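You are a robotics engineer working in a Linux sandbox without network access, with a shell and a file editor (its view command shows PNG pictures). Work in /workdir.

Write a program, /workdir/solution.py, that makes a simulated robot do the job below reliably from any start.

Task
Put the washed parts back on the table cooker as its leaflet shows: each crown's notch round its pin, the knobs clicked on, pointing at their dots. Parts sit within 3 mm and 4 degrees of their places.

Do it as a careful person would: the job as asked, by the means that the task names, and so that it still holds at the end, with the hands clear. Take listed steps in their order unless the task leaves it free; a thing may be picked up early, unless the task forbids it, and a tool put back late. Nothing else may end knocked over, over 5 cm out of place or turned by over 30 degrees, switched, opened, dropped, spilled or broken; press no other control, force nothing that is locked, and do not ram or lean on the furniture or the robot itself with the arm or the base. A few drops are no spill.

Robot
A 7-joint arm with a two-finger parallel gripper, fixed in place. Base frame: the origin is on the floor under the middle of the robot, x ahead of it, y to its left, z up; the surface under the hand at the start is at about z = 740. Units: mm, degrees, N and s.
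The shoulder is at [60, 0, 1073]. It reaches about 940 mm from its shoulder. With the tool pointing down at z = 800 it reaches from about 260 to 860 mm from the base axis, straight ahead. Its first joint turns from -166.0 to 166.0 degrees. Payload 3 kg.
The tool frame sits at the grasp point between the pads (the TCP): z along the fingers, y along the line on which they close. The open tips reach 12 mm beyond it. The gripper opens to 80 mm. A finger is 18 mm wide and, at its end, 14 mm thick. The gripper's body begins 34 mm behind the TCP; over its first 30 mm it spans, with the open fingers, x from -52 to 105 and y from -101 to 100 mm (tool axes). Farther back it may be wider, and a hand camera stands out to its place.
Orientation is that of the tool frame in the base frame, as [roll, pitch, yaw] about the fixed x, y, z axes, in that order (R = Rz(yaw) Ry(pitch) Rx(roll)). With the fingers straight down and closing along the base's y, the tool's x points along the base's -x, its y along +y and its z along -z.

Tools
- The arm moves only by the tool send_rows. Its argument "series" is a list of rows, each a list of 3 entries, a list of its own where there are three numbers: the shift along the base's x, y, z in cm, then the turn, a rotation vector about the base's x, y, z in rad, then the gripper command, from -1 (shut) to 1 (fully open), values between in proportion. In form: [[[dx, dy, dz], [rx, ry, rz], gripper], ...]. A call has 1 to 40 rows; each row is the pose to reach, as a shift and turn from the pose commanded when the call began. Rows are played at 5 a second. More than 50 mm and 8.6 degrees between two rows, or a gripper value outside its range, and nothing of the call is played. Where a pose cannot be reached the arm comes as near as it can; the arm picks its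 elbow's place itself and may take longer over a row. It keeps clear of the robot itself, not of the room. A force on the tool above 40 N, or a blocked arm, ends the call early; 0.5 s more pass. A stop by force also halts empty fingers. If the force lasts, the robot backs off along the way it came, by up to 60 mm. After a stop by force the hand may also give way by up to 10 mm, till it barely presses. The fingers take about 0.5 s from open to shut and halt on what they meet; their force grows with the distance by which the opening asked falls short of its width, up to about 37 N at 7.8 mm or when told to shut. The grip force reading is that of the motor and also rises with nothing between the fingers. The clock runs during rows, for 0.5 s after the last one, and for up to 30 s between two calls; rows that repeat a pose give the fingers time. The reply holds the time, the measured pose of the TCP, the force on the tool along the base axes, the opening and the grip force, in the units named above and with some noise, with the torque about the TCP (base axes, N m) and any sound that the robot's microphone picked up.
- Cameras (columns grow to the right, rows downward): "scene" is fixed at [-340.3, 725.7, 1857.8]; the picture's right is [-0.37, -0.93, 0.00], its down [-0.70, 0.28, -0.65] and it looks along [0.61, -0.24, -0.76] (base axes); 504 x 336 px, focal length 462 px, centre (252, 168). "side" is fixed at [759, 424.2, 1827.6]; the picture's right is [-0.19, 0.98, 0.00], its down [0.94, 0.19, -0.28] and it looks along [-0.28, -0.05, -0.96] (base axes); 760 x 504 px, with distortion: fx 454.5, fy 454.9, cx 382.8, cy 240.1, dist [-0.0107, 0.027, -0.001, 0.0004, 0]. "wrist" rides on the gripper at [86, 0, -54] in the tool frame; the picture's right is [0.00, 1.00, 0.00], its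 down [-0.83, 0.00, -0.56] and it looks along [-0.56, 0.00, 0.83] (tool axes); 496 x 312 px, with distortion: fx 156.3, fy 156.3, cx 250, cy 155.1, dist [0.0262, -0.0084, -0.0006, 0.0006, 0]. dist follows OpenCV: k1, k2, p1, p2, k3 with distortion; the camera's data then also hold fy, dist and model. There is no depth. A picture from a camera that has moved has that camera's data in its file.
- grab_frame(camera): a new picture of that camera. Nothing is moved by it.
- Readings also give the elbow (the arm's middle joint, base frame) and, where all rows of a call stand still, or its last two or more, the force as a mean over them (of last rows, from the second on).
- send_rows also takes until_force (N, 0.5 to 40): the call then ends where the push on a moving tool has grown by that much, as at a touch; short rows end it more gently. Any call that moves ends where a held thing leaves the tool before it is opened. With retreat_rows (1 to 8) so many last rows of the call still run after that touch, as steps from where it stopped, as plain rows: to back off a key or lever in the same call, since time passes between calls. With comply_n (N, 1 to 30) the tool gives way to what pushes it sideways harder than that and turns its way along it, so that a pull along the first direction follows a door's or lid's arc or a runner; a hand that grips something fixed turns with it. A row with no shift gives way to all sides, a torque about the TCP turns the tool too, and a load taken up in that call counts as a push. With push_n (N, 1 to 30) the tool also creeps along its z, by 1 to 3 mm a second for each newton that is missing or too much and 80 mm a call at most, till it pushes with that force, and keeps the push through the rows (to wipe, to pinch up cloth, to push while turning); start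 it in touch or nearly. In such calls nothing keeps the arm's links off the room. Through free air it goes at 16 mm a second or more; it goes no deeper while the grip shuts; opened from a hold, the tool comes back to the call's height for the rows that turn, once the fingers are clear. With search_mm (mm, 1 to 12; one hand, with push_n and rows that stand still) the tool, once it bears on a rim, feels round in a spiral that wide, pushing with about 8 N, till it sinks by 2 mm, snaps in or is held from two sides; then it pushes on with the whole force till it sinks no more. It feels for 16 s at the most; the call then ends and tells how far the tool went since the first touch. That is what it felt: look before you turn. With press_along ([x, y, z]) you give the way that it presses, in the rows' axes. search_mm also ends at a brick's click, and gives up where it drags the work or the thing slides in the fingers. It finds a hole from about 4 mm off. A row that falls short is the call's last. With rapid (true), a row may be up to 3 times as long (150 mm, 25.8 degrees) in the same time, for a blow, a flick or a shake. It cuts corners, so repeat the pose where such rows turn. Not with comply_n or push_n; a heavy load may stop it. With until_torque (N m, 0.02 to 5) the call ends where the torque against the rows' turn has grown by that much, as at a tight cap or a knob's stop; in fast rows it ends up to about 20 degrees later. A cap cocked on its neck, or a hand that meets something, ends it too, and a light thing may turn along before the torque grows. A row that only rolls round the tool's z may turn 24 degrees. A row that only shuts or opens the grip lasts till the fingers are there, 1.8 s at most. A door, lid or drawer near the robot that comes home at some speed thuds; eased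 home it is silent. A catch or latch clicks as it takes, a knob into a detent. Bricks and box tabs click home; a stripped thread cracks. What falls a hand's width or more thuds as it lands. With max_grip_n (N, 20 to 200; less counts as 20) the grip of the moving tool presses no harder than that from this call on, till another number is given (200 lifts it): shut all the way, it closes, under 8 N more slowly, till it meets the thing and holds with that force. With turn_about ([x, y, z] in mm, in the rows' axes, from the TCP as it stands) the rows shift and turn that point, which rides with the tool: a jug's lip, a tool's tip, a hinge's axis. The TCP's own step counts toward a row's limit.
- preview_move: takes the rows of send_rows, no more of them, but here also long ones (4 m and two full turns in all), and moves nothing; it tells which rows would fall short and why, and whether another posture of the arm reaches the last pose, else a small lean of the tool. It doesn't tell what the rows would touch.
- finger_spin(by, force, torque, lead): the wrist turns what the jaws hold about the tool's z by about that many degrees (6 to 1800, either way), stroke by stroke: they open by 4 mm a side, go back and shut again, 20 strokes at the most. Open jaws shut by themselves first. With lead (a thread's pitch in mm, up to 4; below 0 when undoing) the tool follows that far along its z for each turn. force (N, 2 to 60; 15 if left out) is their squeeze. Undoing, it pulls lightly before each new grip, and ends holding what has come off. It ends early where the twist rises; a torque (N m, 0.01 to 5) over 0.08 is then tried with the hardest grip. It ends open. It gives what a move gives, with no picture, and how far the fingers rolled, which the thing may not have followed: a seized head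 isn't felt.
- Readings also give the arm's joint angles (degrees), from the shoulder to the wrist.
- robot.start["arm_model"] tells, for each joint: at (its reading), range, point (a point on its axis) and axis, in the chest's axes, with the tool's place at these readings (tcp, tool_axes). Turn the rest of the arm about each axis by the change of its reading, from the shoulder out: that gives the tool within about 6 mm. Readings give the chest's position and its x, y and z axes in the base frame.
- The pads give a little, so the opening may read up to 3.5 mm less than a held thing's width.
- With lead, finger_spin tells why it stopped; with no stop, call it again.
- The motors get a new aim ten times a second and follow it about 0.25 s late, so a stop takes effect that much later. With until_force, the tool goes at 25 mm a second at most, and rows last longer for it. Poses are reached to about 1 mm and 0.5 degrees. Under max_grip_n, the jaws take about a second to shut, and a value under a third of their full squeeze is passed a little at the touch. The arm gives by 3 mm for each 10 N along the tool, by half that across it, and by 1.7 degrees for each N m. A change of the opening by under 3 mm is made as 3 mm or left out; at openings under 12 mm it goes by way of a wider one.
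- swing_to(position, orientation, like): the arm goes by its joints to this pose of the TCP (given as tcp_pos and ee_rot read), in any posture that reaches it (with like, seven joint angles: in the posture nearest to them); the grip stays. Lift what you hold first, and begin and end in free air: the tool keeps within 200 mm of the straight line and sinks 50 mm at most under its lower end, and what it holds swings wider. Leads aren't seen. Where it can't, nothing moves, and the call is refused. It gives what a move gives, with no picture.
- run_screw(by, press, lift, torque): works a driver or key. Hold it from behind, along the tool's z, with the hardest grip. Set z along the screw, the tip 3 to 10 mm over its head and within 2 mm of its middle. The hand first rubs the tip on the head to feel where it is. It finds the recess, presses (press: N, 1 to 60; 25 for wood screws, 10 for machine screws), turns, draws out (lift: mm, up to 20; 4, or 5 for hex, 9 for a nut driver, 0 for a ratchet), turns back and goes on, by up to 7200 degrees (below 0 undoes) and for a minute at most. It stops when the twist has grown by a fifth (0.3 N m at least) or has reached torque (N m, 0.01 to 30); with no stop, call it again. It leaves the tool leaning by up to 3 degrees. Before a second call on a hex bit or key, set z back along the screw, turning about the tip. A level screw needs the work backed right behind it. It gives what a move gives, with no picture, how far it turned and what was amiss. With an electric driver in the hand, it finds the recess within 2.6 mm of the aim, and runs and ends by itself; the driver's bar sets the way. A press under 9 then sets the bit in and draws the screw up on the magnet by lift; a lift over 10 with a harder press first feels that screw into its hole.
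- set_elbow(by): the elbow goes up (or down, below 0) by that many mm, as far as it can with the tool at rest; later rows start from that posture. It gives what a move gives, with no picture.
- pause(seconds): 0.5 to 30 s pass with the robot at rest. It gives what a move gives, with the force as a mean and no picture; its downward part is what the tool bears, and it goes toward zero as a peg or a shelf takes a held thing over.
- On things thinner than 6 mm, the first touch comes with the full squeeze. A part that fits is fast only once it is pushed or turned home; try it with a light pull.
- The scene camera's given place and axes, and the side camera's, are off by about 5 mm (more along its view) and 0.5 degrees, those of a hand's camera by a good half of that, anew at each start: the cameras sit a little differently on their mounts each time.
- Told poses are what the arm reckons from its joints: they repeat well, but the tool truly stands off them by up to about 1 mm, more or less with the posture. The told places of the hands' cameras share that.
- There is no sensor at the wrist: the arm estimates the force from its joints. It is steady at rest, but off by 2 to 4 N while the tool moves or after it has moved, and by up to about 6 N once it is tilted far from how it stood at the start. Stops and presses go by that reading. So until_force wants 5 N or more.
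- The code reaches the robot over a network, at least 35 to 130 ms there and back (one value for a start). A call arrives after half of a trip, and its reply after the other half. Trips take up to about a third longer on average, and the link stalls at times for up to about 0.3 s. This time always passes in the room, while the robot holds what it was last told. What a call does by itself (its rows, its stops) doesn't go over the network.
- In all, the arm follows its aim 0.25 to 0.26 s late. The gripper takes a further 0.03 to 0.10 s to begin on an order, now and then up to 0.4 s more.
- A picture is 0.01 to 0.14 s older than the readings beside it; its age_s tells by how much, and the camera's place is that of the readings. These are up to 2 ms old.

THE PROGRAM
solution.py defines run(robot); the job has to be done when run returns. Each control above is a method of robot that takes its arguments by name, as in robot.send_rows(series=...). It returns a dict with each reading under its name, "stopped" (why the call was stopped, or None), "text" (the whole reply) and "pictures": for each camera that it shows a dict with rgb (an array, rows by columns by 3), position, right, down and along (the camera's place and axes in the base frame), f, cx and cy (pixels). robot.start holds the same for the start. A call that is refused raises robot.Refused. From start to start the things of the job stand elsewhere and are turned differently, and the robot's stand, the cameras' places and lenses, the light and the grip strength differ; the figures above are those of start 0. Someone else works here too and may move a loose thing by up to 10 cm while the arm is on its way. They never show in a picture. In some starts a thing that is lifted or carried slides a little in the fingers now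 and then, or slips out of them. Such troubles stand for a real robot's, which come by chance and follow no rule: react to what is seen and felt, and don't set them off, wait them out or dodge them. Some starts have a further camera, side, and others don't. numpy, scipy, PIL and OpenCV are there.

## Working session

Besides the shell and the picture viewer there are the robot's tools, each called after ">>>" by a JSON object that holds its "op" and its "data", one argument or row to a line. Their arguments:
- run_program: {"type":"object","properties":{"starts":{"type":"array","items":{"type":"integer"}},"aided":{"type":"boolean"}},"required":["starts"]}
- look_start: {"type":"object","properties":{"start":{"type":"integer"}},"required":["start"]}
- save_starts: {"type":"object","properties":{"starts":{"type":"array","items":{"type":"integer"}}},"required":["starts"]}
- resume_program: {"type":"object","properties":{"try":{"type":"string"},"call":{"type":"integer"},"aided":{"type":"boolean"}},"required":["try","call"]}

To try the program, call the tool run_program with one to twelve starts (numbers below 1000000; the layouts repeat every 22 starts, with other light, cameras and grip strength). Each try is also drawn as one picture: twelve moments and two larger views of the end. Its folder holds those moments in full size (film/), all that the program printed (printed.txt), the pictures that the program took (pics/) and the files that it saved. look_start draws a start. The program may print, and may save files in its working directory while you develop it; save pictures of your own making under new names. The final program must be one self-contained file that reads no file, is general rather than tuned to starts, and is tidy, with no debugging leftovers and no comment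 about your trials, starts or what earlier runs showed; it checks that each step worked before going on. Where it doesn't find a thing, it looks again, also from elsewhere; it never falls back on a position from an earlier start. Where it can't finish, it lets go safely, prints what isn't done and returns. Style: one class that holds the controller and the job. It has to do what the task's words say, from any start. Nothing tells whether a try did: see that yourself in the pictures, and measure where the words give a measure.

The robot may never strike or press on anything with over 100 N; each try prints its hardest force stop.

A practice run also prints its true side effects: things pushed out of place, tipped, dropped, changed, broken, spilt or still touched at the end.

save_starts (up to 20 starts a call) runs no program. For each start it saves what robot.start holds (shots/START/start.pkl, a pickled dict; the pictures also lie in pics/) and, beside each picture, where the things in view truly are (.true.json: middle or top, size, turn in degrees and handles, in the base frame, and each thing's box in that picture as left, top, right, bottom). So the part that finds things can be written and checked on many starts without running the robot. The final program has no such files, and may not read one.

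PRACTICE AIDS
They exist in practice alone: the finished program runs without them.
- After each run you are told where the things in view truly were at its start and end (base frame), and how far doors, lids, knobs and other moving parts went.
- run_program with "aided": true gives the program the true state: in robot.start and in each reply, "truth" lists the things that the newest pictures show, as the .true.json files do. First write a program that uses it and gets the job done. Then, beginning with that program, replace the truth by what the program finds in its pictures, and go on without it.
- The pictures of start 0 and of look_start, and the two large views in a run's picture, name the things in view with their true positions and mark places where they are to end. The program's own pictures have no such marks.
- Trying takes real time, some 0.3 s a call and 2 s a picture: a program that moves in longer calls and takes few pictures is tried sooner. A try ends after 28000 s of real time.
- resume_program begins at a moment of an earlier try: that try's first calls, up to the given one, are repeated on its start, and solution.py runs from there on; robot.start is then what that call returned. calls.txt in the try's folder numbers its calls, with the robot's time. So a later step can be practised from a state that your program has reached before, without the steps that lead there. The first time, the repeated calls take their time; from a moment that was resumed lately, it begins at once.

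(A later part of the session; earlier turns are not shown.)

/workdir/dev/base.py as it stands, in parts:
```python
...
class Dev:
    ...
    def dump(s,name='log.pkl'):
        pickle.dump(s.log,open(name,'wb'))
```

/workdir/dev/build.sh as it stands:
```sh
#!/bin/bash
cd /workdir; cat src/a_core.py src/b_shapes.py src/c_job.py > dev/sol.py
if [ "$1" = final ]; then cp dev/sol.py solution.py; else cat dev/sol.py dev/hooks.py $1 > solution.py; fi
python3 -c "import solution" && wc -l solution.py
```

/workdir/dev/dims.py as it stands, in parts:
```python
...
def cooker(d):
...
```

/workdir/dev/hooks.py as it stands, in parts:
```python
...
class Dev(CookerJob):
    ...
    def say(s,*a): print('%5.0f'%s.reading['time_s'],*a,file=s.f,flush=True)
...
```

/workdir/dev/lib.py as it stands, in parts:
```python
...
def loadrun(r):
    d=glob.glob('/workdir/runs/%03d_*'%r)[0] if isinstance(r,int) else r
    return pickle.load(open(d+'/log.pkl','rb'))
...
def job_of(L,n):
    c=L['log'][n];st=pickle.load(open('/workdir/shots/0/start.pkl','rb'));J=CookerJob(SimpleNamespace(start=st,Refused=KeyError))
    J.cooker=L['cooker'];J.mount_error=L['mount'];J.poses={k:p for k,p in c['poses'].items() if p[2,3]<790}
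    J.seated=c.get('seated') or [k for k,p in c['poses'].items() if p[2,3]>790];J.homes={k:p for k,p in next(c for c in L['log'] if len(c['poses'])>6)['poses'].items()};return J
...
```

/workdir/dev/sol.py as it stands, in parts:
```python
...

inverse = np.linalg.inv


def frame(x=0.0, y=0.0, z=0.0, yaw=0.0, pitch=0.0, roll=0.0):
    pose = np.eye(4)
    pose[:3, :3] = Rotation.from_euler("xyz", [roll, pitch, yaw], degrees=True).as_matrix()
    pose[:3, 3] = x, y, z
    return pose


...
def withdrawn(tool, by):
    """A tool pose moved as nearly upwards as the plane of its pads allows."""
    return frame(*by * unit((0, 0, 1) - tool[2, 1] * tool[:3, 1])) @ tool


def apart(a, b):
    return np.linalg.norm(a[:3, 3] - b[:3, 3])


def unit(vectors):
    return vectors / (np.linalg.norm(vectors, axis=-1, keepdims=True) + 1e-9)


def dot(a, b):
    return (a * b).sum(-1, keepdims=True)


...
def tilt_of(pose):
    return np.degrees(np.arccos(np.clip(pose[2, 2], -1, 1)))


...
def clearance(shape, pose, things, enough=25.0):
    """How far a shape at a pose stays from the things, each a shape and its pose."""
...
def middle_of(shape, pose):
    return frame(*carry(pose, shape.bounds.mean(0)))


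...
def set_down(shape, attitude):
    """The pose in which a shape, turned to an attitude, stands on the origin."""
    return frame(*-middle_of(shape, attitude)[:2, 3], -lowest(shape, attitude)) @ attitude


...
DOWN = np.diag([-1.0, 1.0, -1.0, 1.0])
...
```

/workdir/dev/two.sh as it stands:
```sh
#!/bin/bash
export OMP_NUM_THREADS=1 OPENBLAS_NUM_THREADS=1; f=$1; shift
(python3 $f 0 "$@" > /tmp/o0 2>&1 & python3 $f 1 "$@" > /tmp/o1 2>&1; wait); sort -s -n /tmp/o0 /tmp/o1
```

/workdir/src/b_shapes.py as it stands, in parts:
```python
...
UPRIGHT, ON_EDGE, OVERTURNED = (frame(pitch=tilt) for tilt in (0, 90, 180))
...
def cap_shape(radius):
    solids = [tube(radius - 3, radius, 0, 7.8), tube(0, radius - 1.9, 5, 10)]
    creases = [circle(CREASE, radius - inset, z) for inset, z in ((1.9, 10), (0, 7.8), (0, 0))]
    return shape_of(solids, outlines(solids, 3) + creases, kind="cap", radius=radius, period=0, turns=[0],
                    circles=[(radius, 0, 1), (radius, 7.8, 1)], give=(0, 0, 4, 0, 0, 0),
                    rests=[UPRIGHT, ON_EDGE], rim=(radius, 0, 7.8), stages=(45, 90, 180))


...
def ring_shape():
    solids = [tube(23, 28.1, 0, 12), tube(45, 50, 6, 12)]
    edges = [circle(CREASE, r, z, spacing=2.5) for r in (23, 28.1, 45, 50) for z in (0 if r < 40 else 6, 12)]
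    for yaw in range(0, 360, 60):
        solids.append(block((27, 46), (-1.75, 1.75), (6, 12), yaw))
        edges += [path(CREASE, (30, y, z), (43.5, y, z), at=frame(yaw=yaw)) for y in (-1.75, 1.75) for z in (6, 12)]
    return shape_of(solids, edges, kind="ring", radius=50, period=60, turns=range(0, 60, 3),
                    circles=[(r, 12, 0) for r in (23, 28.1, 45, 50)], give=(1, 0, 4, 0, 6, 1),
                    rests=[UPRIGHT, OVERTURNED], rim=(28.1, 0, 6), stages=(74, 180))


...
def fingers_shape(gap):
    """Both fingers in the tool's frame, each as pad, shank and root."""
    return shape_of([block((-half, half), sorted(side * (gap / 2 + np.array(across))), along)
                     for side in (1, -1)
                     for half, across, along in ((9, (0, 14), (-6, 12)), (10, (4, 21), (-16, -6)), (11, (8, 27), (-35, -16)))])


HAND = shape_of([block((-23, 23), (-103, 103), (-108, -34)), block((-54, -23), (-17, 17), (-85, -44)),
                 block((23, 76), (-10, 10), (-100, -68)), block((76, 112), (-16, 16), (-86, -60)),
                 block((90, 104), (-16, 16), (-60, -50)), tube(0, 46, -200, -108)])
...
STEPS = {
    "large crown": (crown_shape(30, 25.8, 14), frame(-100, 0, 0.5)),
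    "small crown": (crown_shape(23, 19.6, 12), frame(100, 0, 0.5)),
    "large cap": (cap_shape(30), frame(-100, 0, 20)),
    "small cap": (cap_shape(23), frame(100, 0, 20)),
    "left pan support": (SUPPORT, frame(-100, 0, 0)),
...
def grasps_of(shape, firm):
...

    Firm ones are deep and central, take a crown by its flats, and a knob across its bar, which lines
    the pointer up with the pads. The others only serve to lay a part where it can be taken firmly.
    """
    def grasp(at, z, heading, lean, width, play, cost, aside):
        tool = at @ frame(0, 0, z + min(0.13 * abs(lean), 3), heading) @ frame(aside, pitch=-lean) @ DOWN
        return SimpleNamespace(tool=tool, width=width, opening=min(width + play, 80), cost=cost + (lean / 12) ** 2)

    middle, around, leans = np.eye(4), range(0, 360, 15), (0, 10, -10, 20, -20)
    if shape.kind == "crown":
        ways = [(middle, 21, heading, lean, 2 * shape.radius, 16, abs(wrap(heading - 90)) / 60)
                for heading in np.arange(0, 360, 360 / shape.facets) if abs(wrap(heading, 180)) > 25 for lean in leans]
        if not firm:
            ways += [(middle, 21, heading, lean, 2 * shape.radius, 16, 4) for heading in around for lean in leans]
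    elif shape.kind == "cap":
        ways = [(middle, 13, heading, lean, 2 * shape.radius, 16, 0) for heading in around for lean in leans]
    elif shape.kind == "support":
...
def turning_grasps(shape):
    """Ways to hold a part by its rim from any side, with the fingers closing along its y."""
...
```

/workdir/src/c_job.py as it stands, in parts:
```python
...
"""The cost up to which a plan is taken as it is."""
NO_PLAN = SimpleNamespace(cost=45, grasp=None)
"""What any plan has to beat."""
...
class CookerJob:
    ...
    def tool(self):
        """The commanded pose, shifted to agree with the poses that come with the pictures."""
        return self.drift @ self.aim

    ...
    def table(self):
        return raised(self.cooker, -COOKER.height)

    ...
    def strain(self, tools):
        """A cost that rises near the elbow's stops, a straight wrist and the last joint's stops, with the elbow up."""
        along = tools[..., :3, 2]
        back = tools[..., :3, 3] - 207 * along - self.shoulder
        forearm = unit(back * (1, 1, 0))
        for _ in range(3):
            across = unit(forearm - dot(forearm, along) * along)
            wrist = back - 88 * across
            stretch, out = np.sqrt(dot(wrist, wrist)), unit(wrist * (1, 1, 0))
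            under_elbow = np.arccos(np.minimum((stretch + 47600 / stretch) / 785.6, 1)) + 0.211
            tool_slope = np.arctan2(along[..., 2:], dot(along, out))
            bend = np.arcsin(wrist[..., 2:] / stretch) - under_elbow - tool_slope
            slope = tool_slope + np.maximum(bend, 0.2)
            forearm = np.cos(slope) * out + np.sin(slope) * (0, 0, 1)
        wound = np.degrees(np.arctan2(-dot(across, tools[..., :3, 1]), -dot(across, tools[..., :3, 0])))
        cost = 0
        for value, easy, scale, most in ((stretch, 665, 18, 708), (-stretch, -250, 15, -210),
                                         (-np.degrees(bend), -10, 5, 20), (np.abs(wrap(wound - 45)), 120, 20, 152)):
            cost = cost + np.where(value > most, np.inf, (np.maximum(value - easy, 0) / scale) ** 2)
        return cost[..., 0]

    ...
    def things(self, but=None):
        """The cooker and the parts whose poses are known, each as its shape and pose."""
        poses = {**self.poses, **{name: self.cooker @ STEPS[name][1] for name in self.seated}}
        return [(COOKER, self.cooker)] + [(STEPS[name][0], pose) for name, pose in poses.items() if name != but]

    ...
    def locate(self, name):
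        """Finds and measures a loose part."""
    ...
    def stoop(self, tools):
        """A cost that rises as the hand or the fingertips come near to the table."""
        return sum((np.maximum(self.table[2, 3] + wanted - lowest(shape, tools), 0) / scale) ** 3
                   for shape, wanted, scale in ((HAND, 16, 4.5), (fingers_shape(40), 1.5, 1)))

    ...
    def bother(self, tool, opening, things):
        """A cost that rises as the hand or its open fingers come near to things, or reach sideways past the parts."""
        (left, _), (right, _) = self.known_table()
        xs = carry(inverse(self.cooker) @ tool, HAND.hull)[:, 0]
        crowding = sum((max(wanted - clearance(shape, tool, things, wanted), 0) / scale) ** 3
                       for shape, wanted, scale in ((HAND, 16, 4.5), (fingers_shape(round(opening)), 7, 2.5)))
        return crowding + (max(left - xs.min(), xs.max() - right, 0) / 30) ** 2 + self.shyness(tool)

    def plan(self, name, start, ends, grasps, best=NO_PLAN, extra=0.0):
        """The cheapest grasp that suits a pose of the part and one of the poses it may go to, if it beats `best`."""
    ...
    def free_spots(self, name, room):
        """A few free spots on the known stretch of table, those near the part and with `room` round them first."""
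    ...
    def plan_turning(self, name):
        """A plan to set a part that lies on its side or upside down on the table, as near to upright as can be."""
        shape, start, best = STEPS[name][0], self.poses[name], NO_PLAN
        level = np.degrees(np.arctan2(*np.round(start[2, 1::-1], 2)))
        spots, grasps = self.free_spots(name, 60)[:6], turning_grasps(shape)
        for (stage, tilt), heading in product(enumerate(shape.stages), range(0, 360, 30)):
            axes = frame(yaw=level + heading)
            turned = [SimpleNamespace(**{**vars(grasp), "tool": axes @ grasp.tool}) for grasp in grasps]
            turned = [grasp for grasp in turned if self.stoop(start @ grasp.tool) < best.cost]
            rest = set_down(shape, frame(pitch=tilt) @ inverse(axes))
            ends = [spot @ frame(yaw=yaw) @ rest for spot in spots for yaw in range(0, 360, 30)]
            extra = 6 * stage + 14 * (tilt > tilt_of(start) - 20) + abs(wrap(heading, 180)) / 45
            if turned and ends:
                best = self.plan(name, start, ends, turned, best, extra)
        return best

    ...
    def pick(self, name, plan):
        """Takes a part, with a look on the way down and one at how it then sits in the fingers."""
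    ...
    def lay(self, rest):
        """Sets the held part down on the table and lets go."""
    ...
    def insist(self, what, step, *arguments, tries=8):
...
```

```bash
cd /workdir; sed -i 's/middle, around, leans = np.eye(4), range(0, 360, 15), (0, 10, -10, 20, -20)/middle, around, leans = np.eye(4), range(0, 360, 15), (0, 5, -5, 10, -10, 20, -20)/' src/b_shapes.py; dev/build.sh; python3 dev/cover2.py; export OMP_NUM_THREADS=1; (python3 dev/cover.py 0 crown,cap,knob > /tmp/c0.txt & python3 dev/cover.py 1 crown,cap,knob > /tmp/c1.txt; wait); cat /tmp/c0.txt /tmp/c1.txt | grep gap
```

```text
1429 solution.py
027_start13 small cap -158 -174 r 401 35.3 [ 3.7 14.   0.2 17.5] w 46 head 270 lean 10 [5, 3] spots 12 lay 35.8
027_start13 left knob -74 -171 r 380 23.1 [5.2 9.7 0.2 8. ] w 36 head 270 lean 5 [7, 21] spots 12 lay 25.4
027_start13 left knob -86 -175 r 378 18.5 [5.2 9.8 0.2 3.3] w 36 head 270 lean 5 [9, 25] spots 12 lay 20.8
027_start13 right knob 55 -178 r 370 22.1 [ 5.2 11.4  0.   5.5] w 36 head 270 lean 5 [8, 22] spots 12 lay 24.1
024_start0 left knob -128 -165 r 533 12.7 [5.7 1.7 0.2 5.1] w 36 head 270 lean 10 [8, 14] spots 12 lay 13.6
024_start0 right knob 71 -169 r 539 24.7 [ 7.8 15.6  0.   1.3] w 36 head 90 lean 20 [11, 10] spots 12 lay 28.7
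024_start17 large crown -234 -37 r 681 3.8 [3.4 0.  0.  0.4] w 60 head 174 lean 20 [13, 16] spots 12 lay 7.6
027_start26 small crown -35 -185 r 459 10.2 [7.2 1.7 0.  1.3] w 46 head 270 lean 5 [11, 7] spots 12 lay 11.3
027_start26 left knob -97 -174 r 472 10.2 [5.2 1.3 0.2 3.5] w 36 head 270 lean 5 [9, 24] spots 12 lay 11.7
024_start21 large cap 44 -195 r 351 32.4 [ 3.2 14.6  0.2 14.4] w 60 head 90 lean 5 [5, 25] spots 12 lay 36.5
024_start21 left knob -85 -184 r 369 15.4 [5.2 9.7 0.  0.6] w 36 head 270 lean 5 [12, 25] spots 12 lay 17.2
024_start21 right knob 70 -203 r 347 13.8 [5.  5.  0.1 3.8] w 36 head 90 lean 0 [9, 25] spots 12 lay 19.0
024_start21 small crown -2 -172 r 371 13.4 [7.  2.6 0.  3.8] w 46 head 270 lean 0 [9, 21] spots 12 lay 17.4
027_start13 small cap          L25.0 (-158,-197,-62 gap 5) F13.8 F14.0 F14.0 F13.8
027_start13 left knob          L15.0 L17.8 L22.0 L30.8 (-82,-189,-62 gap 25)[9s] F 0.1
027_start13 right knob         L23.0 L31.5 (89,-170,-62 gap 6) F 4.4 F 0.1 L11.6[10s]
027_start26 left knob          L29.7 (-39,-177,-62 gap 13)[9s] L17.9 L10.2 L19.1[9s] F 1.2
024_start21 large cap          F13.9 F13.9 F13.9 L38.5 (29,-191,-62 gap 15) F13.9
024_start21 left knob          F13.6 L22.2 L39.1 (-67,-172,-62 gap 8) F 3.7 L30.5 (-71,-182,-62 gap 18)
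024_start21 right knob         F 2.5 L24.0 L19.5 F45.0 (61,-177,-62 gap 13) L 6.9
```

```bash
cd /workdir; python3 - <<'E'
p='src/c_job.py';s=open(p).read()
s=s.replace("NO_PLAN = SimpleNamespace(cost=45,","NO_PLAN = SimpleNamespace(cost=50,")
s=s.replace('''        spots, grasps = self.free_spots(name, 60)[:6], turning_grasps(shape)
''','''        spots, grasps = self.free_spots(name, 60)[:6], turning_grasps(shape)
        spots += [self.cooker @ frame(x, -112) for x in (-166, -105, 105, 166)]
''')
open(p,'w').write(s)
E
dev/build.sh; cat > dev/cover3.py <<'E'
exec(open('/workdir/dev/lib.py').read())
half=int(sys.argv[1]);rng=np.random.default_rng(half)
runs=['027_start13','027_start27','024_start0','024_start21'][half::2]
for r in runs:
    L=loadrun('/workdir/runs/'+r)
    for name in ('large crown','small crown','large cap','small cap','coffee pot ring','left knob'):
        shape,place=STEPS[name]
        if len(sys.argv)>2 and shape.kind not in sys.argv[2]: continue
        n=next((k for k,c in enumerate(L['log']) if c['name']==name and 'pick' in c['by']),None)
        J=job_of(L,n);home=J.poses[name]
        for rest in (shape.rests[1:] if shape.kind!='cap' else [OVERTURNED]):
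            while True:
                pose=frame(*home[:2,3]+rng.normal(size=2)*15,J.table[2,3],rng.uniform(0,360))@set_down(shape,rest)
                if clearance(shape,pose,J.things(but=name))>10: break
            J.poses[name]=pose;t=time.time();plan=J.plan_turning(name)
            if plan is NO_PLAN: print(r,name,'tilt %.0f'%tilt_of(pose),'NONE');continue
            g=plan.grasp;a,b=pose@g.tool,plan.end@g.tool;th=J.things(but=name)
            print(r,name,'tilt %.0f -> %.0f'%(tilt_of(pose),tilt_of(plan.end)),'cost %.1f'%plan.cost,'at',(inverse(J.cooker)@middle_of(shape,plan.end))[:3,3].round(0),'lean %.0f %.0f'%(180-tilt_of(a),180-tilt_of(b)),'g %.1f'%g.cost,np.array([[J.strain(t),J.stoop(t),J.bother(t,g.opening,th)] for t in(a,b)]).round(0).tolist(),'%.0fs'%(time.time()-t),flush=True)
E
dev/two.sh dev/cover3.py
```

```text
1430 solution.py
024_start0 large crown tilt 90 -> 25 cost 2.9 at [-166. -112.   20.] lean 0 65 g 0.8 [[0.0, 0.0, 2.0], [0.0, 0.0, 0.0]] 5s
024_start0 large crown tilt 180 -> 92 cost 7.8 at [-166. -112.   30.] lean 10 78 g 0.8 [[0.0, 0.0, 1.0], [0.0, 0.0, 0.0]] 6s
024_start0 small crown tilt 90 -> 25 cost 18.8 at [-166. -112.   17.] lean 0 65 g 2.0 [[0.0, 0.0, 17.0], [0.0, 0.0, 0.0]] 5s
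024_start0 small crown tilt 180 -> 92 cost 11.3 at [-166. -112.   23.] lean 5 83 g 2.5 [[0.0, 0.0, 0.0], [0.0, 0.0, 0.0]] 8s
024_start0 large cap tilt 180 -> 90 cost 14.5 at [-166. -112.   30.] lean 5 85 g 5.5 [[0.0, 0.0, 0.0], [0.0, 0.0, 0.0]] 5s
024_start0 small cap tilt 180 -> 90 cost 10.5 at [-166. -112.   23.] lean 10 80 g 2.4 [[0.0, 1.0, 0.0], [0.0, 0.0, 0.0]] 5s
024_start0 coffee pot ring tilt 180 -> 180 cost 26.2 at [ 320. -118.  -56.] lean 0 0 g 5.5 [[0.0, 0.0, 0.0], [0.0, 0.0, 0.0]] 2s
024_start0 left knob tilt 95 -> 45 cost 47.5 at [-166. -112.   21.] lean 0 50 g 3.5 [[0.0, 0.0, 44.0], [0.0, 0.0, 0.0]] 5s
024_start0 left knob tilt 125 -> 45 cost 3.9 at [ 166. -112.   21.] lean 45 35 g 3.5 [[0.0, 0.0, 0.0], [0.0, 0.0, 0.0]] 4s
024_start0 left knob tilt 180 -> 120 cost 9.3 at [ 166. -112.   16.] lean 0 60 g 2.3 [[0.0, 0.0, 0.0], [0.0, 0.0, 0.0]] 6s
024_start21 large crown tilt 90 -> 25 cost 3.8 at [ 166. -112.   20.] lean 0 65 g 2.0 [[0.0, 0.0, 1.0], [0.0, 0.0, 0.0]] 5s
024_start21 large crown tilt 180 -> 92 cost 8.4 at [ 166. -112.   30.] lean 25 63 g 0.8 [[0.0, 0.0, 1.0], [0.0, 0.0, 0.0]] 6s
024_start21 small crown tilt 90 NONE
024_start21 small crown tilt 180 -> 92 cost 17.9 at [-166. -112.   23.] lean 0 88 g 3.5 [[4.0, 0.0, 2.0], [0.0, 0.0, 0.0]] 8s
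024_start21 large cap tilt 180 -> 90 cost 13.5 at [ 166. -112.   30.] lean 30 60 g 5.5 [[0.0, 0.0, 0.0], [0.0, 0.0, 0.0]] 5s
024_start21 small cap tilt 180 -> 90 cost 11.3 at [-166. -112.   23.] lean 10 80 g 2.4 [[0.0, 1.0, 0.0], [0.0, 0.0, 0.0]] 5s
024_start21 coffee pot ring tilt 180 -> 180 cost 26.2 at [ 166. -112.    6.] lean 0 0 g 5.5 [[0.0, 0.0, 0.0], [0.0, 0.0, 0.0]] 3s
024_start21 left knob tilt 95 -> 45 cost 19.7 at [ 166. -112.   21.] lean 5 45 g 5.0 [[8.0, 0.0, 6.0], [0.0, 0.0, 0.0]] 5s
024_start21 left knob tilt 125 -> 45 cost 22.0 at [-166. -112.   21.] lean 25 90 g 6.5 [[14.0, 1.0, 0.0], [0.0, 0.0, 0.0]] 4s
024_start21 left knob tilt 180 -> 120 cost 12.6 at [-166. -112.   19.] lean 0 60 g 2.9 [[2.0, 0.0, 0.0], [0.0, 0.0, 0.0]] 10s
027_start13 large crown tilt 90 -> 25 cost 3.0 at [-166. -112.   20.] lean 15 80 g 2.0 [[0.0, 0.0, 1.0], [0.0, 0.0, 0.0]] 5s
027_start13 large crown tilt 180 -> 92 cost 7.1 at [ 166. -112.   30.] lean 25 63 g 0.8 [[0.0, 0.0, 0.0], [0.0, 0.0, 0.0]] 6s
027_start13 small crown tilt 90 -> 25 cost 34.5 at [ 166. -112.   17.] lean 0 65 g 3.0 [[1.0, 0.0, 30.0], [0.0, 0.0, 0.0]] 6s
027_start13 small crown tilt 180 -> 92 cost 16.6 at [ 166. -112.   23.] lean 0 88 g 2.5 [[5.0, 0.0, 0.0], [0.0, 0.0, 1.0]] 9s
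027_start13 large cap tilt 180 -> 90 cost 12.0 at [ 166. -112.   30.] lean 25 65 g 5.5 [[0.0, 0.0, 0.0], [0.0, 0.0, 0.0]] 4s
027_start13 small cap tilt 180 -> 90 cost 12.2 at [ 166. -112.   23.] lean 35 55 g 5.5 [[0.0, 0.0, 0.0], [0.0, 0.0, 0.0]] 5s
027_start13 coffee pot ring tilt 180 -> 180 cost 26.4 at [-166. -112.    6.] lean 0 0 g 5.5 [[0.0, 0.0, 0.0], [0.0, 0.0, 0.0]] 2s
027_start13 left knob tilt 95 NONE
027_start13 left knob tilt 125 NONE
027_start13 left knob tilt 180 -> 120 cost 9.9 at [-166. -112.   13.] lean 5 65 g 3.3 [[0.0, 0.0, 0.0], [0.0, 0.0, 0.0]] 6s
027_start27 large crown tilt 90 -> 25 cost 4.1 at [ 166. -112.   19.] lean 31 55 g 2.0 [[0.0, 1.0, 1.0], [0.0, 0.0, 0.0]] 5s
027_start27 large crown tilt 180 -> 92 cost 8.2 at [-166. -112.   30.] lean 20 68 g 0.8 [[0.0, 0.0, 0.0], [0.0, 0.0, 0.0]] 6s
027_start27 small crown tilt 90 -> 25 cost 2.0 at [-166. -112.   17.] lean 0 65 g 1.4 [[0.0, 0.0, 0.0], [0.0, 0.0, 0.0]] 4s
027_start27 small crown tilt 180 -> 92 cost 8.4 at [-166. -112.   23.] lean 10 78 g 1.4 [[0.0, 0.0, 0.0], [0.0, 0.0, 0.0]] 7s
027_start27 large cap tilt 180 -> 90 cost 11.1 at [-166. -112.   30.] lean 5 85 g 1.4 [[0.0, 2.0, 0.0], [0.0, 0.0, 0.0]] 5s
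027_start27 small cap tilt 180 -> 90 cost 11.5 at [-166. -112.   23.] lean 10 80 g 2.4 [[1.0, 1.0, 0.0], [0.0, 0.0, 0.0]] 5s
027_start27 coffee pot ring tilt 180 -> 180 cost 25.5 at [ 251. -212.  -56.] lean 0 0 g 5.5 [[0.0, 0.0, 0.0], [0.0, 0.0, 0.0]] 2s
027_start27 left knob tilt 95 -> 45 cost 47.5 at [-166. -112.   21.] lean 0 50 g 3.5 [[0.0, 0.0, 44.0], [0.0, 0.0, 0.0]] 5s
027_start27 left knob tilt 125 -> 45 cost 3.8 at [-166. -112.   21.] lean 5 85 g 2.9 [[0.0, 0.0, 0.0], [0.0, 0.0, 0.0]] 4s
027_start27 left knob tilt 180 -> 120 cost 9.2 at [ 166. -112.   13.] lean 0 60 g 2.3 [[0.0, 0.0, 0.0], [0.0, 0.0, 0.0]] 6s
```

```bash
cd /workdir; sed -i 's/stages=(45, 90, 180))/stages=(55, 180))/' src/b_shapes.py; dev/build.sh; dev/two.sh dev/cover3.py cap; cat > dev/dbg.py <<'E'
exec(open('/workdir/dev/lib.py').read())
L=loadrun('/workdir/runs/024_start0');name='coffee pot ring';shape=STEPS[name][0]
n=next(k for k,c in enumerate(L['log']) if c['name']==name and 'pick' in c['by']);J=job_of(L,n);home=J.poses[name]
G=turning_grasps(shape);print(len(G),sorted({(round(tilt_of(g.tool)),g.cost) for g in G}))
rest=set_down(shape,frame(pitch=74));th=J.things(but=name)
for x in(-166,166):
  out=[]
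  for yaw in range(0,360,30):
    for g in G:
        t=J.cooker@frame(x,-112,0,yaw)@rest@g.tool
        c=[J.strain(t),J.stoop(t),J.bother(t,g.opening,th)];out.append((sum(c),yaw,np.round(c,1),round(180-tilt_of(t)),clearance(HAND,t,th),clearance(fingers_shape(72),t,th)))
  out.sort(key=lambda a:a[0]);print(*out[:4],sep='\n')
E
python3 dev/dbg.py
```

```text
1430 solution.py
024_start0 large cap tilt 180 -> 180 cost 26.9 at [ 100. -238.  -57.] lean 5 5 g 5.5 [[0.0, 0.0, 0.0], [0.0, 0.0, 0.0]] 5s
024_start0 small cap tilt 180 -> 180 cost 21.6 at [-247. -245.  -57.] lean 0 0 g 1.4 [[0.0, 0.0, 0.0], [0.0, 0.0, 0.0]] 3s
024_start21 large cap tilt 180 -> 180 cost 24.5 at [  31. -242.  -57.] lean 10 10 g 4.5 [[0.0, 0.0, 0.0], [0.0, 0.0, 0.0]] 4s
024_start21 small cap tilt 180 -> 180 cost 22.7 at [-256. -209.  -57.] lean 0 0 g 1.4 [[1.0, 0.0, 0.0], [0.0, 0.0, 0.0]] 3s
027_start13 large cap tilt 180 -> 180 cost 24.8 at [ 131. -234.  -57.] lean 5 5 g 2.4 [[1.0, 0.0, 0.0], [1.0, 0.0, 0.0]] 4s
027_start13 small cap tilt 180 -> 180 cost 25.0 at [-296. -241.  -57.] lean 5 5 g 2.4 [[0.0, 0.0, 0.0], [0.0, 0.0, 0.0]] 4s
027_start27 large cap tilt 180 -> 180 cost 23.9 at [  51. -232.  -57.] lean 0 0 g 2.4 [[0.0, 0.0, 0.0], [0.0, 0.0, 0.0]] 4s
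027_start27 small cap tilt 180 -> 180 cost 21.5 at [-196. -239.  -57.] lean 0 0 g 1.4 [[0.0, 0.0, 0.0], [0.0, 0.0, 0.0]] 3s
6 [(0, np.float64(5.5)), (0, np.float64(6.5))]
(np.float64(inf), 0, array([   inf, 1046.9,   45.1]), 106, np.float64(-0.02039532838691116), np.float64(15.026639227622017))
(np.float64(inf), 0, array([ inf, 28. , 16.6]), 106, np.float64(4.529312675281233), np.float64(15.026639227622022))
(np.float64(inf), 0, array([  inf, 750.1,  45.1]), 106, np.float64(-0.02039532838691116), np.float64(15.960765861764894))
(np.float64(inf), 0, array([ inf,  7.6, 11.3]), 106, np.float64(5.907499454366246), np.float64(15.960765861764889))
(np.float64(inf), 0, array([   inf, 1046.9, 1121.4]), 106, np.float64(-30.577440170638297), np.float64(1.1891739517037152))
(np.float64(inf), 0, array([   inf,   28. , 1121.5]), 106, np.float64(-30.57830691868719), np.float64(1.1891739517037223))
(np.float64(inf), 0, array([   inf,  750.1, 1127.8]), 106, np.float64(-30.666390359351723), np.float64(1.1891739517037152))
(np.float64(inf), 0, array([   inf,    7.6, 1141.6]), 106, np.float64(-30.85750765381917), np.float64(1.1891739517037223))
```

```bash
cd /workdir; cp dev/sol.py /tmp/old_sol.py; python3 - <<'E'
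p='src/c_job.py';s=open(p).read()
old=s[s.index("            under_elbow = np.arccos"):s.index("        wound = np.degrees")]
new='''            slope = np.arcsin(wrist[..., 2:] / stretch) - np.arccos(np.minimum((stretch + 47600 / stretch) / 785.6, 1)) - 0.211
            forearm, under = (np.cos(angle) * out + np.sin(angle) * UP for angle in (slope, slope - np.pi / 2))
            bend = np.arcsin(dot(along, under)) + 2 * np.maximum(np.abs(dot(along, np.cross(out, UP))) - 0.6, 0)
            forearm -= np.maximum(0.2 - bend, 0) * under
'''
s=s.replace(old,new);open(p,'w').write(s)
p='src/a_core.py';s=open(p).read()
s=s.replace("inverse = np.linalg.inv\n","UP = np.array([0.0, 0.0, 1.0])\ninverse = np.linalg.inv\n").replace("unit((0, 0, 1) - tool[2, 1]","unit(UP - tool[2, 1]")
open(p,'w').write(s)
E
dev/build.sh; cat > dev/dbg.py <<'E'
exec(open('/workdir/dev/lib.py').read())
O={};exec(open('/tmp/old_sol.py').read(),O)
L=loadrun('/workdir/runs/024_start0');J=job_of(L,20);rng=np.random.default_rng(0)
T=np.array([frame(yaw=rng.uniform(-40,70))@frame(rng.uniform(350,900),0,rng.uniform(750,900),rng.uniform(0,360),rng.uniform(-30,30))@DOWN for _ in range(3000)])
a=np.minimum(J.strain(T),60);b=np.minimum(O['CookerJob'].strain(J,T),60);d=np.abs(a-b);print(np.percentile(d,[50,90,99,100]),(d>2).mean())
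E
python3 dev/dbg.py;  dev/two.sh dev/cover3.py cap,ring
```

```text
1430 solution.py
[ 0.    0.    0.6  56.74] 0.002
024_start0 large cap tilt 180 -> 180 cost 22.2 at [ 100. -238.  -57.] lean 0 0 g 1.4 [[0.0, 0.0, 1.0], [0.0, 0.0, 0.0]] 4s
024_start0 small cap tilt 180 -> 180 cost 21.6 at [-247. -245.  -57.] lean 0 0 g 1.4 [[0.0, 0.0, 0.0], [0.0, 0.0, 0.0]] 4s
024_start0 coffee pot ring tilt 180 -> 74 cost 16.2 at [-166. -112.   48.] lean 0 106 g 6.5 [[0.0, 0.0, 0.0], [0.0, 1.0, 7.0]] 3s
024_start21 large cap tilt 180 -> 180 cost 24.5 at [  51. -242.  -57.] lean 10 10 g 2.4 [[0.0, 1.0, 0.0], [0.0, 1.0, 0.0]] 4s
024_start21 small cap tilt 180 -> 180 cost 22.6 at [-296. -169.  -57.] lean 0 0 g 1.4 [[1.0, 0.0, 0.0], [0.0, 0.0, 0.0]] 5s
024_start21 coffee pot ring tilt 180 -> 74 cost 15.1 at [-166. -112.   48.] lean 0 106 g 6.5 [[0.0, 0.0, 0.0], [0.0, 1.0, 7.0]] 4s
027_start13 large cap tilt 180 -> 180 cost 24.8 at [ 131. -234.  -57.] lean 5 5 g 2.4 [[1.0, 0.0, 0.0], [1.0, 0.0, 0.0]] 4s
027_start13 small cap tilt 180 -> 180 cost 25.0 at [-296. -241.  -57.] lean 5 5 g 2.4 [[0.0, 0.0, 0.0], [0.0, 0.0, 0.0]] 4s
027_start13 coffee pot ring tilt 180 -> 74 cost 16.1 at [ 166. -112.   48.] lean 0 106 g 6.5 [[0.0, 0.0, 0.0], [0.0, 1.0, 8.0]] 5s
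027_start27 large cap tilt 180 -> 180 cost 23.9 at [  51. -232.  -57.] lean 0 0 g 2.4 [[0.0, 0.0, 0.0], [0.0, 0.0, 0.0]] 4s
027_start27 small cap tilt 180 -> 180 cost 21.5 at [-196. -239.  -57.] lean 0 0 g 1.4 [[0.0, 0.0, 0.0], [0.0, 0.0, 0.0]] 3s
027_start27 coffee pot ring tilt 180 -> 74 cost 15.0 at [-166. -112.   48.] lean 0 106 g 6.5 [[0.0, 0.0, 0.0], [0.0, 1.0, 7.0]] 2s
```

```bash
cd /workdir; cat > dev/dbg.py <<'E'
exec(open('/workdir/dev/lib.py').read())
L=loadrun('/workdir/runs/024_start0');name='small cap';shape=STEPS[name][0]
n=next(k for k,c in enumerate(L['log']) if c['name']==name and 'pick' in c['by']);J=job_of(L,n);home=J.poses[name]
G=turning_grasps(shape);start=home@set_down(shape,OVERTURNED);th=J.things(but=name)
G=[g for g in G if J.stoop(start@g.tool)<30];print(len(G))
for tilt in(55,65):
 rest=set_down(shape,frame(pitch=tilt));out=[]
 for x in(-166,166):
  for yaw in range(0,360,30):
    for g in G:
        t=J.cooker@frame(x,-112,0,yaw)@rest@g.tool
        if tilt_of(t)<70: continue
        c=[g.cost,J.stoop(start@g.tool),J.strain(t),J.stoop(t)]
        if sum(c)<60: c+=[J.bother(t,g.opening,th)];out.append((round(sum(c)),x,yaw,np.round(c,1),round(180-tilt_of(start@g.tool)),round(180-tilt_of(t)),round(clearance(HAND,t,th)),round(clearance(fingers_shape(72),t,th))))
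 out.sort(key=lambda a:a[0]);print(*out[:6],sep='\n')
E
python3 dev/dbg.py
```

```text
138
(23, -166, 0, array([ 5.5,  4.5,  0. ,  0.1, 12.5]), 30, 95, 8, 2)
(24, -166, 0, array([ 4.5, 15.1,  0. ,  0. ,  4.2]), 30, 95, 9, 7)
(40, -166, 0, array([ 2.4, 16.3,  0. ,  0.1, 20.9]), 30, 95, 5, 2)
(52, -166, 0, array([ 4.5,  1. ,  0. , 34.8, 11.9]), 25, 100, 6, 4)
(96, -166, 30, array([ 5.5,  4.5,  0. ,  0.1, 85.6]), 30, 95, -4, 5)
(96, 166, 120, array([ 5.5,  4.5,  0. ,  0.1, 85.6]), 30, 95, -4, 5)
(7, -166, 0, array([5.5, 0. , 0. , 0. , 1.4]), 25, 90, 11, 6)
(7, -166, 0, array([4.5, 1. , 0. , 0. , 1.4]), 25, 90, 11, 11)
(9, -166, 0, array([4.5, 0. , 0. , 0. , 4.1]), 20, 95, 9, 9)
(10, -166, 0, array([5.5, 4.5, 0. , 0. , 0.3]), 30, 85, 13, 8)
(12, -166, 0, array([2.4, 4.3, 0. , 0. , 5.6]), 25, 90, 8, 6)
(12, 166, 180, array([5.5, 0. , 5.1, 0. , 1.4]), 25, 90, 11, 6)
```

```bash
cd /workdir; sed -i 's/stages=(55, 180))/stages=(63, 180))/; s/stages=(74, 180))/stages=(80, 180))/' src/b_shapes.py; cat > dev/x_flip.py <<'E'
class X(Dev):
    "turns parts over on purpose, then lets the job recover"
    def __init__(s,r):
        super().__init__(r);s.rng=np.random.default_rng(int(abs(r.start['tcp_pos'][0]*1000+r.start['tcp_pos'][1]*77))+SEED);s.done=set();s.table_only=False;s.drops=[]
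    def bother(s,tool,opening,things):
        return super().bother(tool,opening,things)+(30 if s.table_only and tool[2,3]>s.cooker[2,3] and apart(tool,s.poses[s.name])>50 else 0)
    def take_a_step(s,name):
        if name in s.done or name not in s.victims: return super().take_a_step(name)
        s.done.add(name);shape=STEPS[name][0];keep=shape.stages
        seq={'crown':[[92],[92,155]],'cap':[[105]],'ring':[[102]],'knob':[[100],[125],[100,178]]}[shape.kind];seq=seq[s.rng.integers(len(seq))]
        try:
            for k,tilt in enumerate(seq+[None]*(s.rng.random()<.6)):
                start=s.poses[name]=s.upset[name]=s.locate(name);s.homes.setdefault(name,start)
                shape.stages=(tilt or tilt_of(start),);s.table_only=tilt is None
                plan=s.plan_turning(name);s.table_only=False
                if plan is NO_PLAN: s.say('  FLIP no plan');break
                s.say('  FLIP',name,tilt);s.pick(name,plan);s.lay(plan.end);s.drops.append(dict(name=name,n=len(s.log),at=plan.end))
        finally: shape.stages=keep;s.table_only=False
        s.say('  FLIPPED',name);return False
    def run(s):
        names=list(STEPS);s.victims=[n for n in names if 'support' not in n and s.rng.random()<SHARE]
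        s.insist('cooker',s.prepare,tries=2)
        for name in names:
            if 'support' in name and 'coffee pot ring' not in s.victims or name=='coffee pot ring' and name not in s.victims or 'left pan' in name or 'knob' in name and name not in s.victims: continue
            ok=s.insist(name,s.fit_part,name,tries=3)
            s.say('  RESULT',name,ok,'(flipped)' if name in s.done else '')
            pickle.dump(s.drops,open('drops.pkl','wb'))
SEED=0;SHARE=1
E
dev/build.sh dev/x_flip.py
```

```text
1458 solution.py
```

>>> {"op": "run_program", "data": {
  "starts": [0,26],
  "aided": true
}}

```text
start 0: the program ran to its end; ended at 1763 s after 581 calls; force stops 0; side effects: dry stand was pushed out of place; picture: runs/028_start0/film.png
truly, at the start (base frame, mm): large burner crown middle [268.0, 581.0, 752.0], turned -44.0 degrees; large burner cap middle [481.0, 241.0, 745.0], turned -13.0 degrees; pan support middle [432.0, 749.0, 762.0], turned -126.0 degrees; small burner crown middle [406.0, 319.0, 752.0], turned -169.0 degrees; small burner cap middle [262.0, 434.0, 745.0], turned 140.0 degrees; pan support middle [829.0, 251.0, 762.0], turned 138.0 degrees; coffee pot ring middle [708.0, 131.0, 746.0], turned 119.0 degrees; cooker knob middle [333.0, 411.0, 752.0], turned -162.0 degrees; cooker knob middle [567.0, 190.0, 752.0], turned -164.0 degrees; table cooker middle [577.0, 443.0, 780.0], turned -45.0 degrees
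truly, at the end (base frame, mm): large burner crown middle [518.0, 524.0, 815.0], turned -45.0 degrees; large burner cap middle [518.0, 525.0, 827.0], turned -44.0 degrees; pan support middle [432.0, 749.0, 762.0], turned -126.0 degrees; small burner crown middle [659.0, 383.0, 815.0], turned -46.0 degrees; small burner cap middle [659.0, 382.0, 827.0], turned 125.0 degrees; pan support middle [659.0, 383.0, 824.0], turned 135.0 degrees; coffee pot ring middle [659.0, 383.0, 846.0], turned 75.0 degrees; cooker knob middle [473.0, 402.0, 814.0], turned -45.0 degrees; cooker knob middle [537.0, 339.0, 814.0], turned -45.0 degrees; table cooker middle [577.0, 443.0, 780.0], turned -45.0 degrees; cooker leaflet middle [821.0, 630.0, 873.0], turned -47.0 degrees
small crown: it isn't where it was
large cap: the arm didn't arrive (stopped in row 2: the arm was blocked (hand on something outside); the commanded pose is now the measured one)
small cap: the arm didn't arrive (stopped in row 2: the arm was blocked; the commanded pose is now the measured one)

start 26: the program ran to its end; ended at 2746 s after 810 calls; force stops 0; side effects: none; picture: runs/028_start26/film.png
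truly, at the start (base frame, mm): large burner crown middle [201.0, 555.0, 752.0], turned 174.0 degrees; large burner cap middle [491.0, 154.0, 745.0], turned -110.0 degrees; pan support middle [391.0, 667.0, 762.0], turned 47.0 degrees; small burner crown middle [377.0, 280.0, 752.0], turned -43.0 degrees; small burner cap middle [318.0, 546.0, 745.0], turned 62.0 degrees; pan support middle [776.0, 210.0, 762.0], turned -25.0 degrees; coffee pot ring middle [676.0, -3.0, 746.0], turned -34.0 degrees; cooker knob middle [336.0, 330.0, 752.0], turned -59.0 degrees; cooker knob middle [545.0, 88.0, 752.0], turned -145.0 degrees; table cooker middle [542.0, 407.0, 780.0], turned -45.0 degrees
truly, at the end (base frame, mm): large burner crown middle [482.0, 490.0, 815.0], turned -45.0 degrees; large burner cap middle [483.0, 490.0, 827.0], turned -16.0 degrees; pan support middle [624.0, 350.0, 824.0], turned 45.0 degrees; small burner crown middle [621.0, 254.0, 819.0], turned 99.0 degrees; small burner cap middle [624.0, 348.0, 820.0], turned 14.0 degrees; pan support middle [776.0, 210.0, 762.0], turned -25.0 degrees; coffee pot ring middle [625.0, 350.0, 846.0], turned 15.0 degrees; cooker knob middle [438.0, 367.0, 814.0], turned -44.0 degrees; cooker knob middle [501.0, 303.0, 814.0], turned -45.0 degrees; table cooker middle [542.0, 407.0, 780.0], turned -45.0 degrees; cooker leaflet middle [748.0, 624.0, 873.0], turned -45.0 degrees
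large crown: the arm didn't arrive (out of reach)
large crown: the arm didn't arrive (out of reach)
small crown: it isn't where it was
small crown: it isn't where it was
small crown: it isn't where it was
small cap: the arm didn't arrive (stopped in row 40: the arm was blocked (hand on something outside); the commanded pose is now the measured one)
small cap: it doesn't sit as it should
small cap: it doesn't sit as it should
right pan support: it isn't where it was
right knob: the hand didn't get down to it
```

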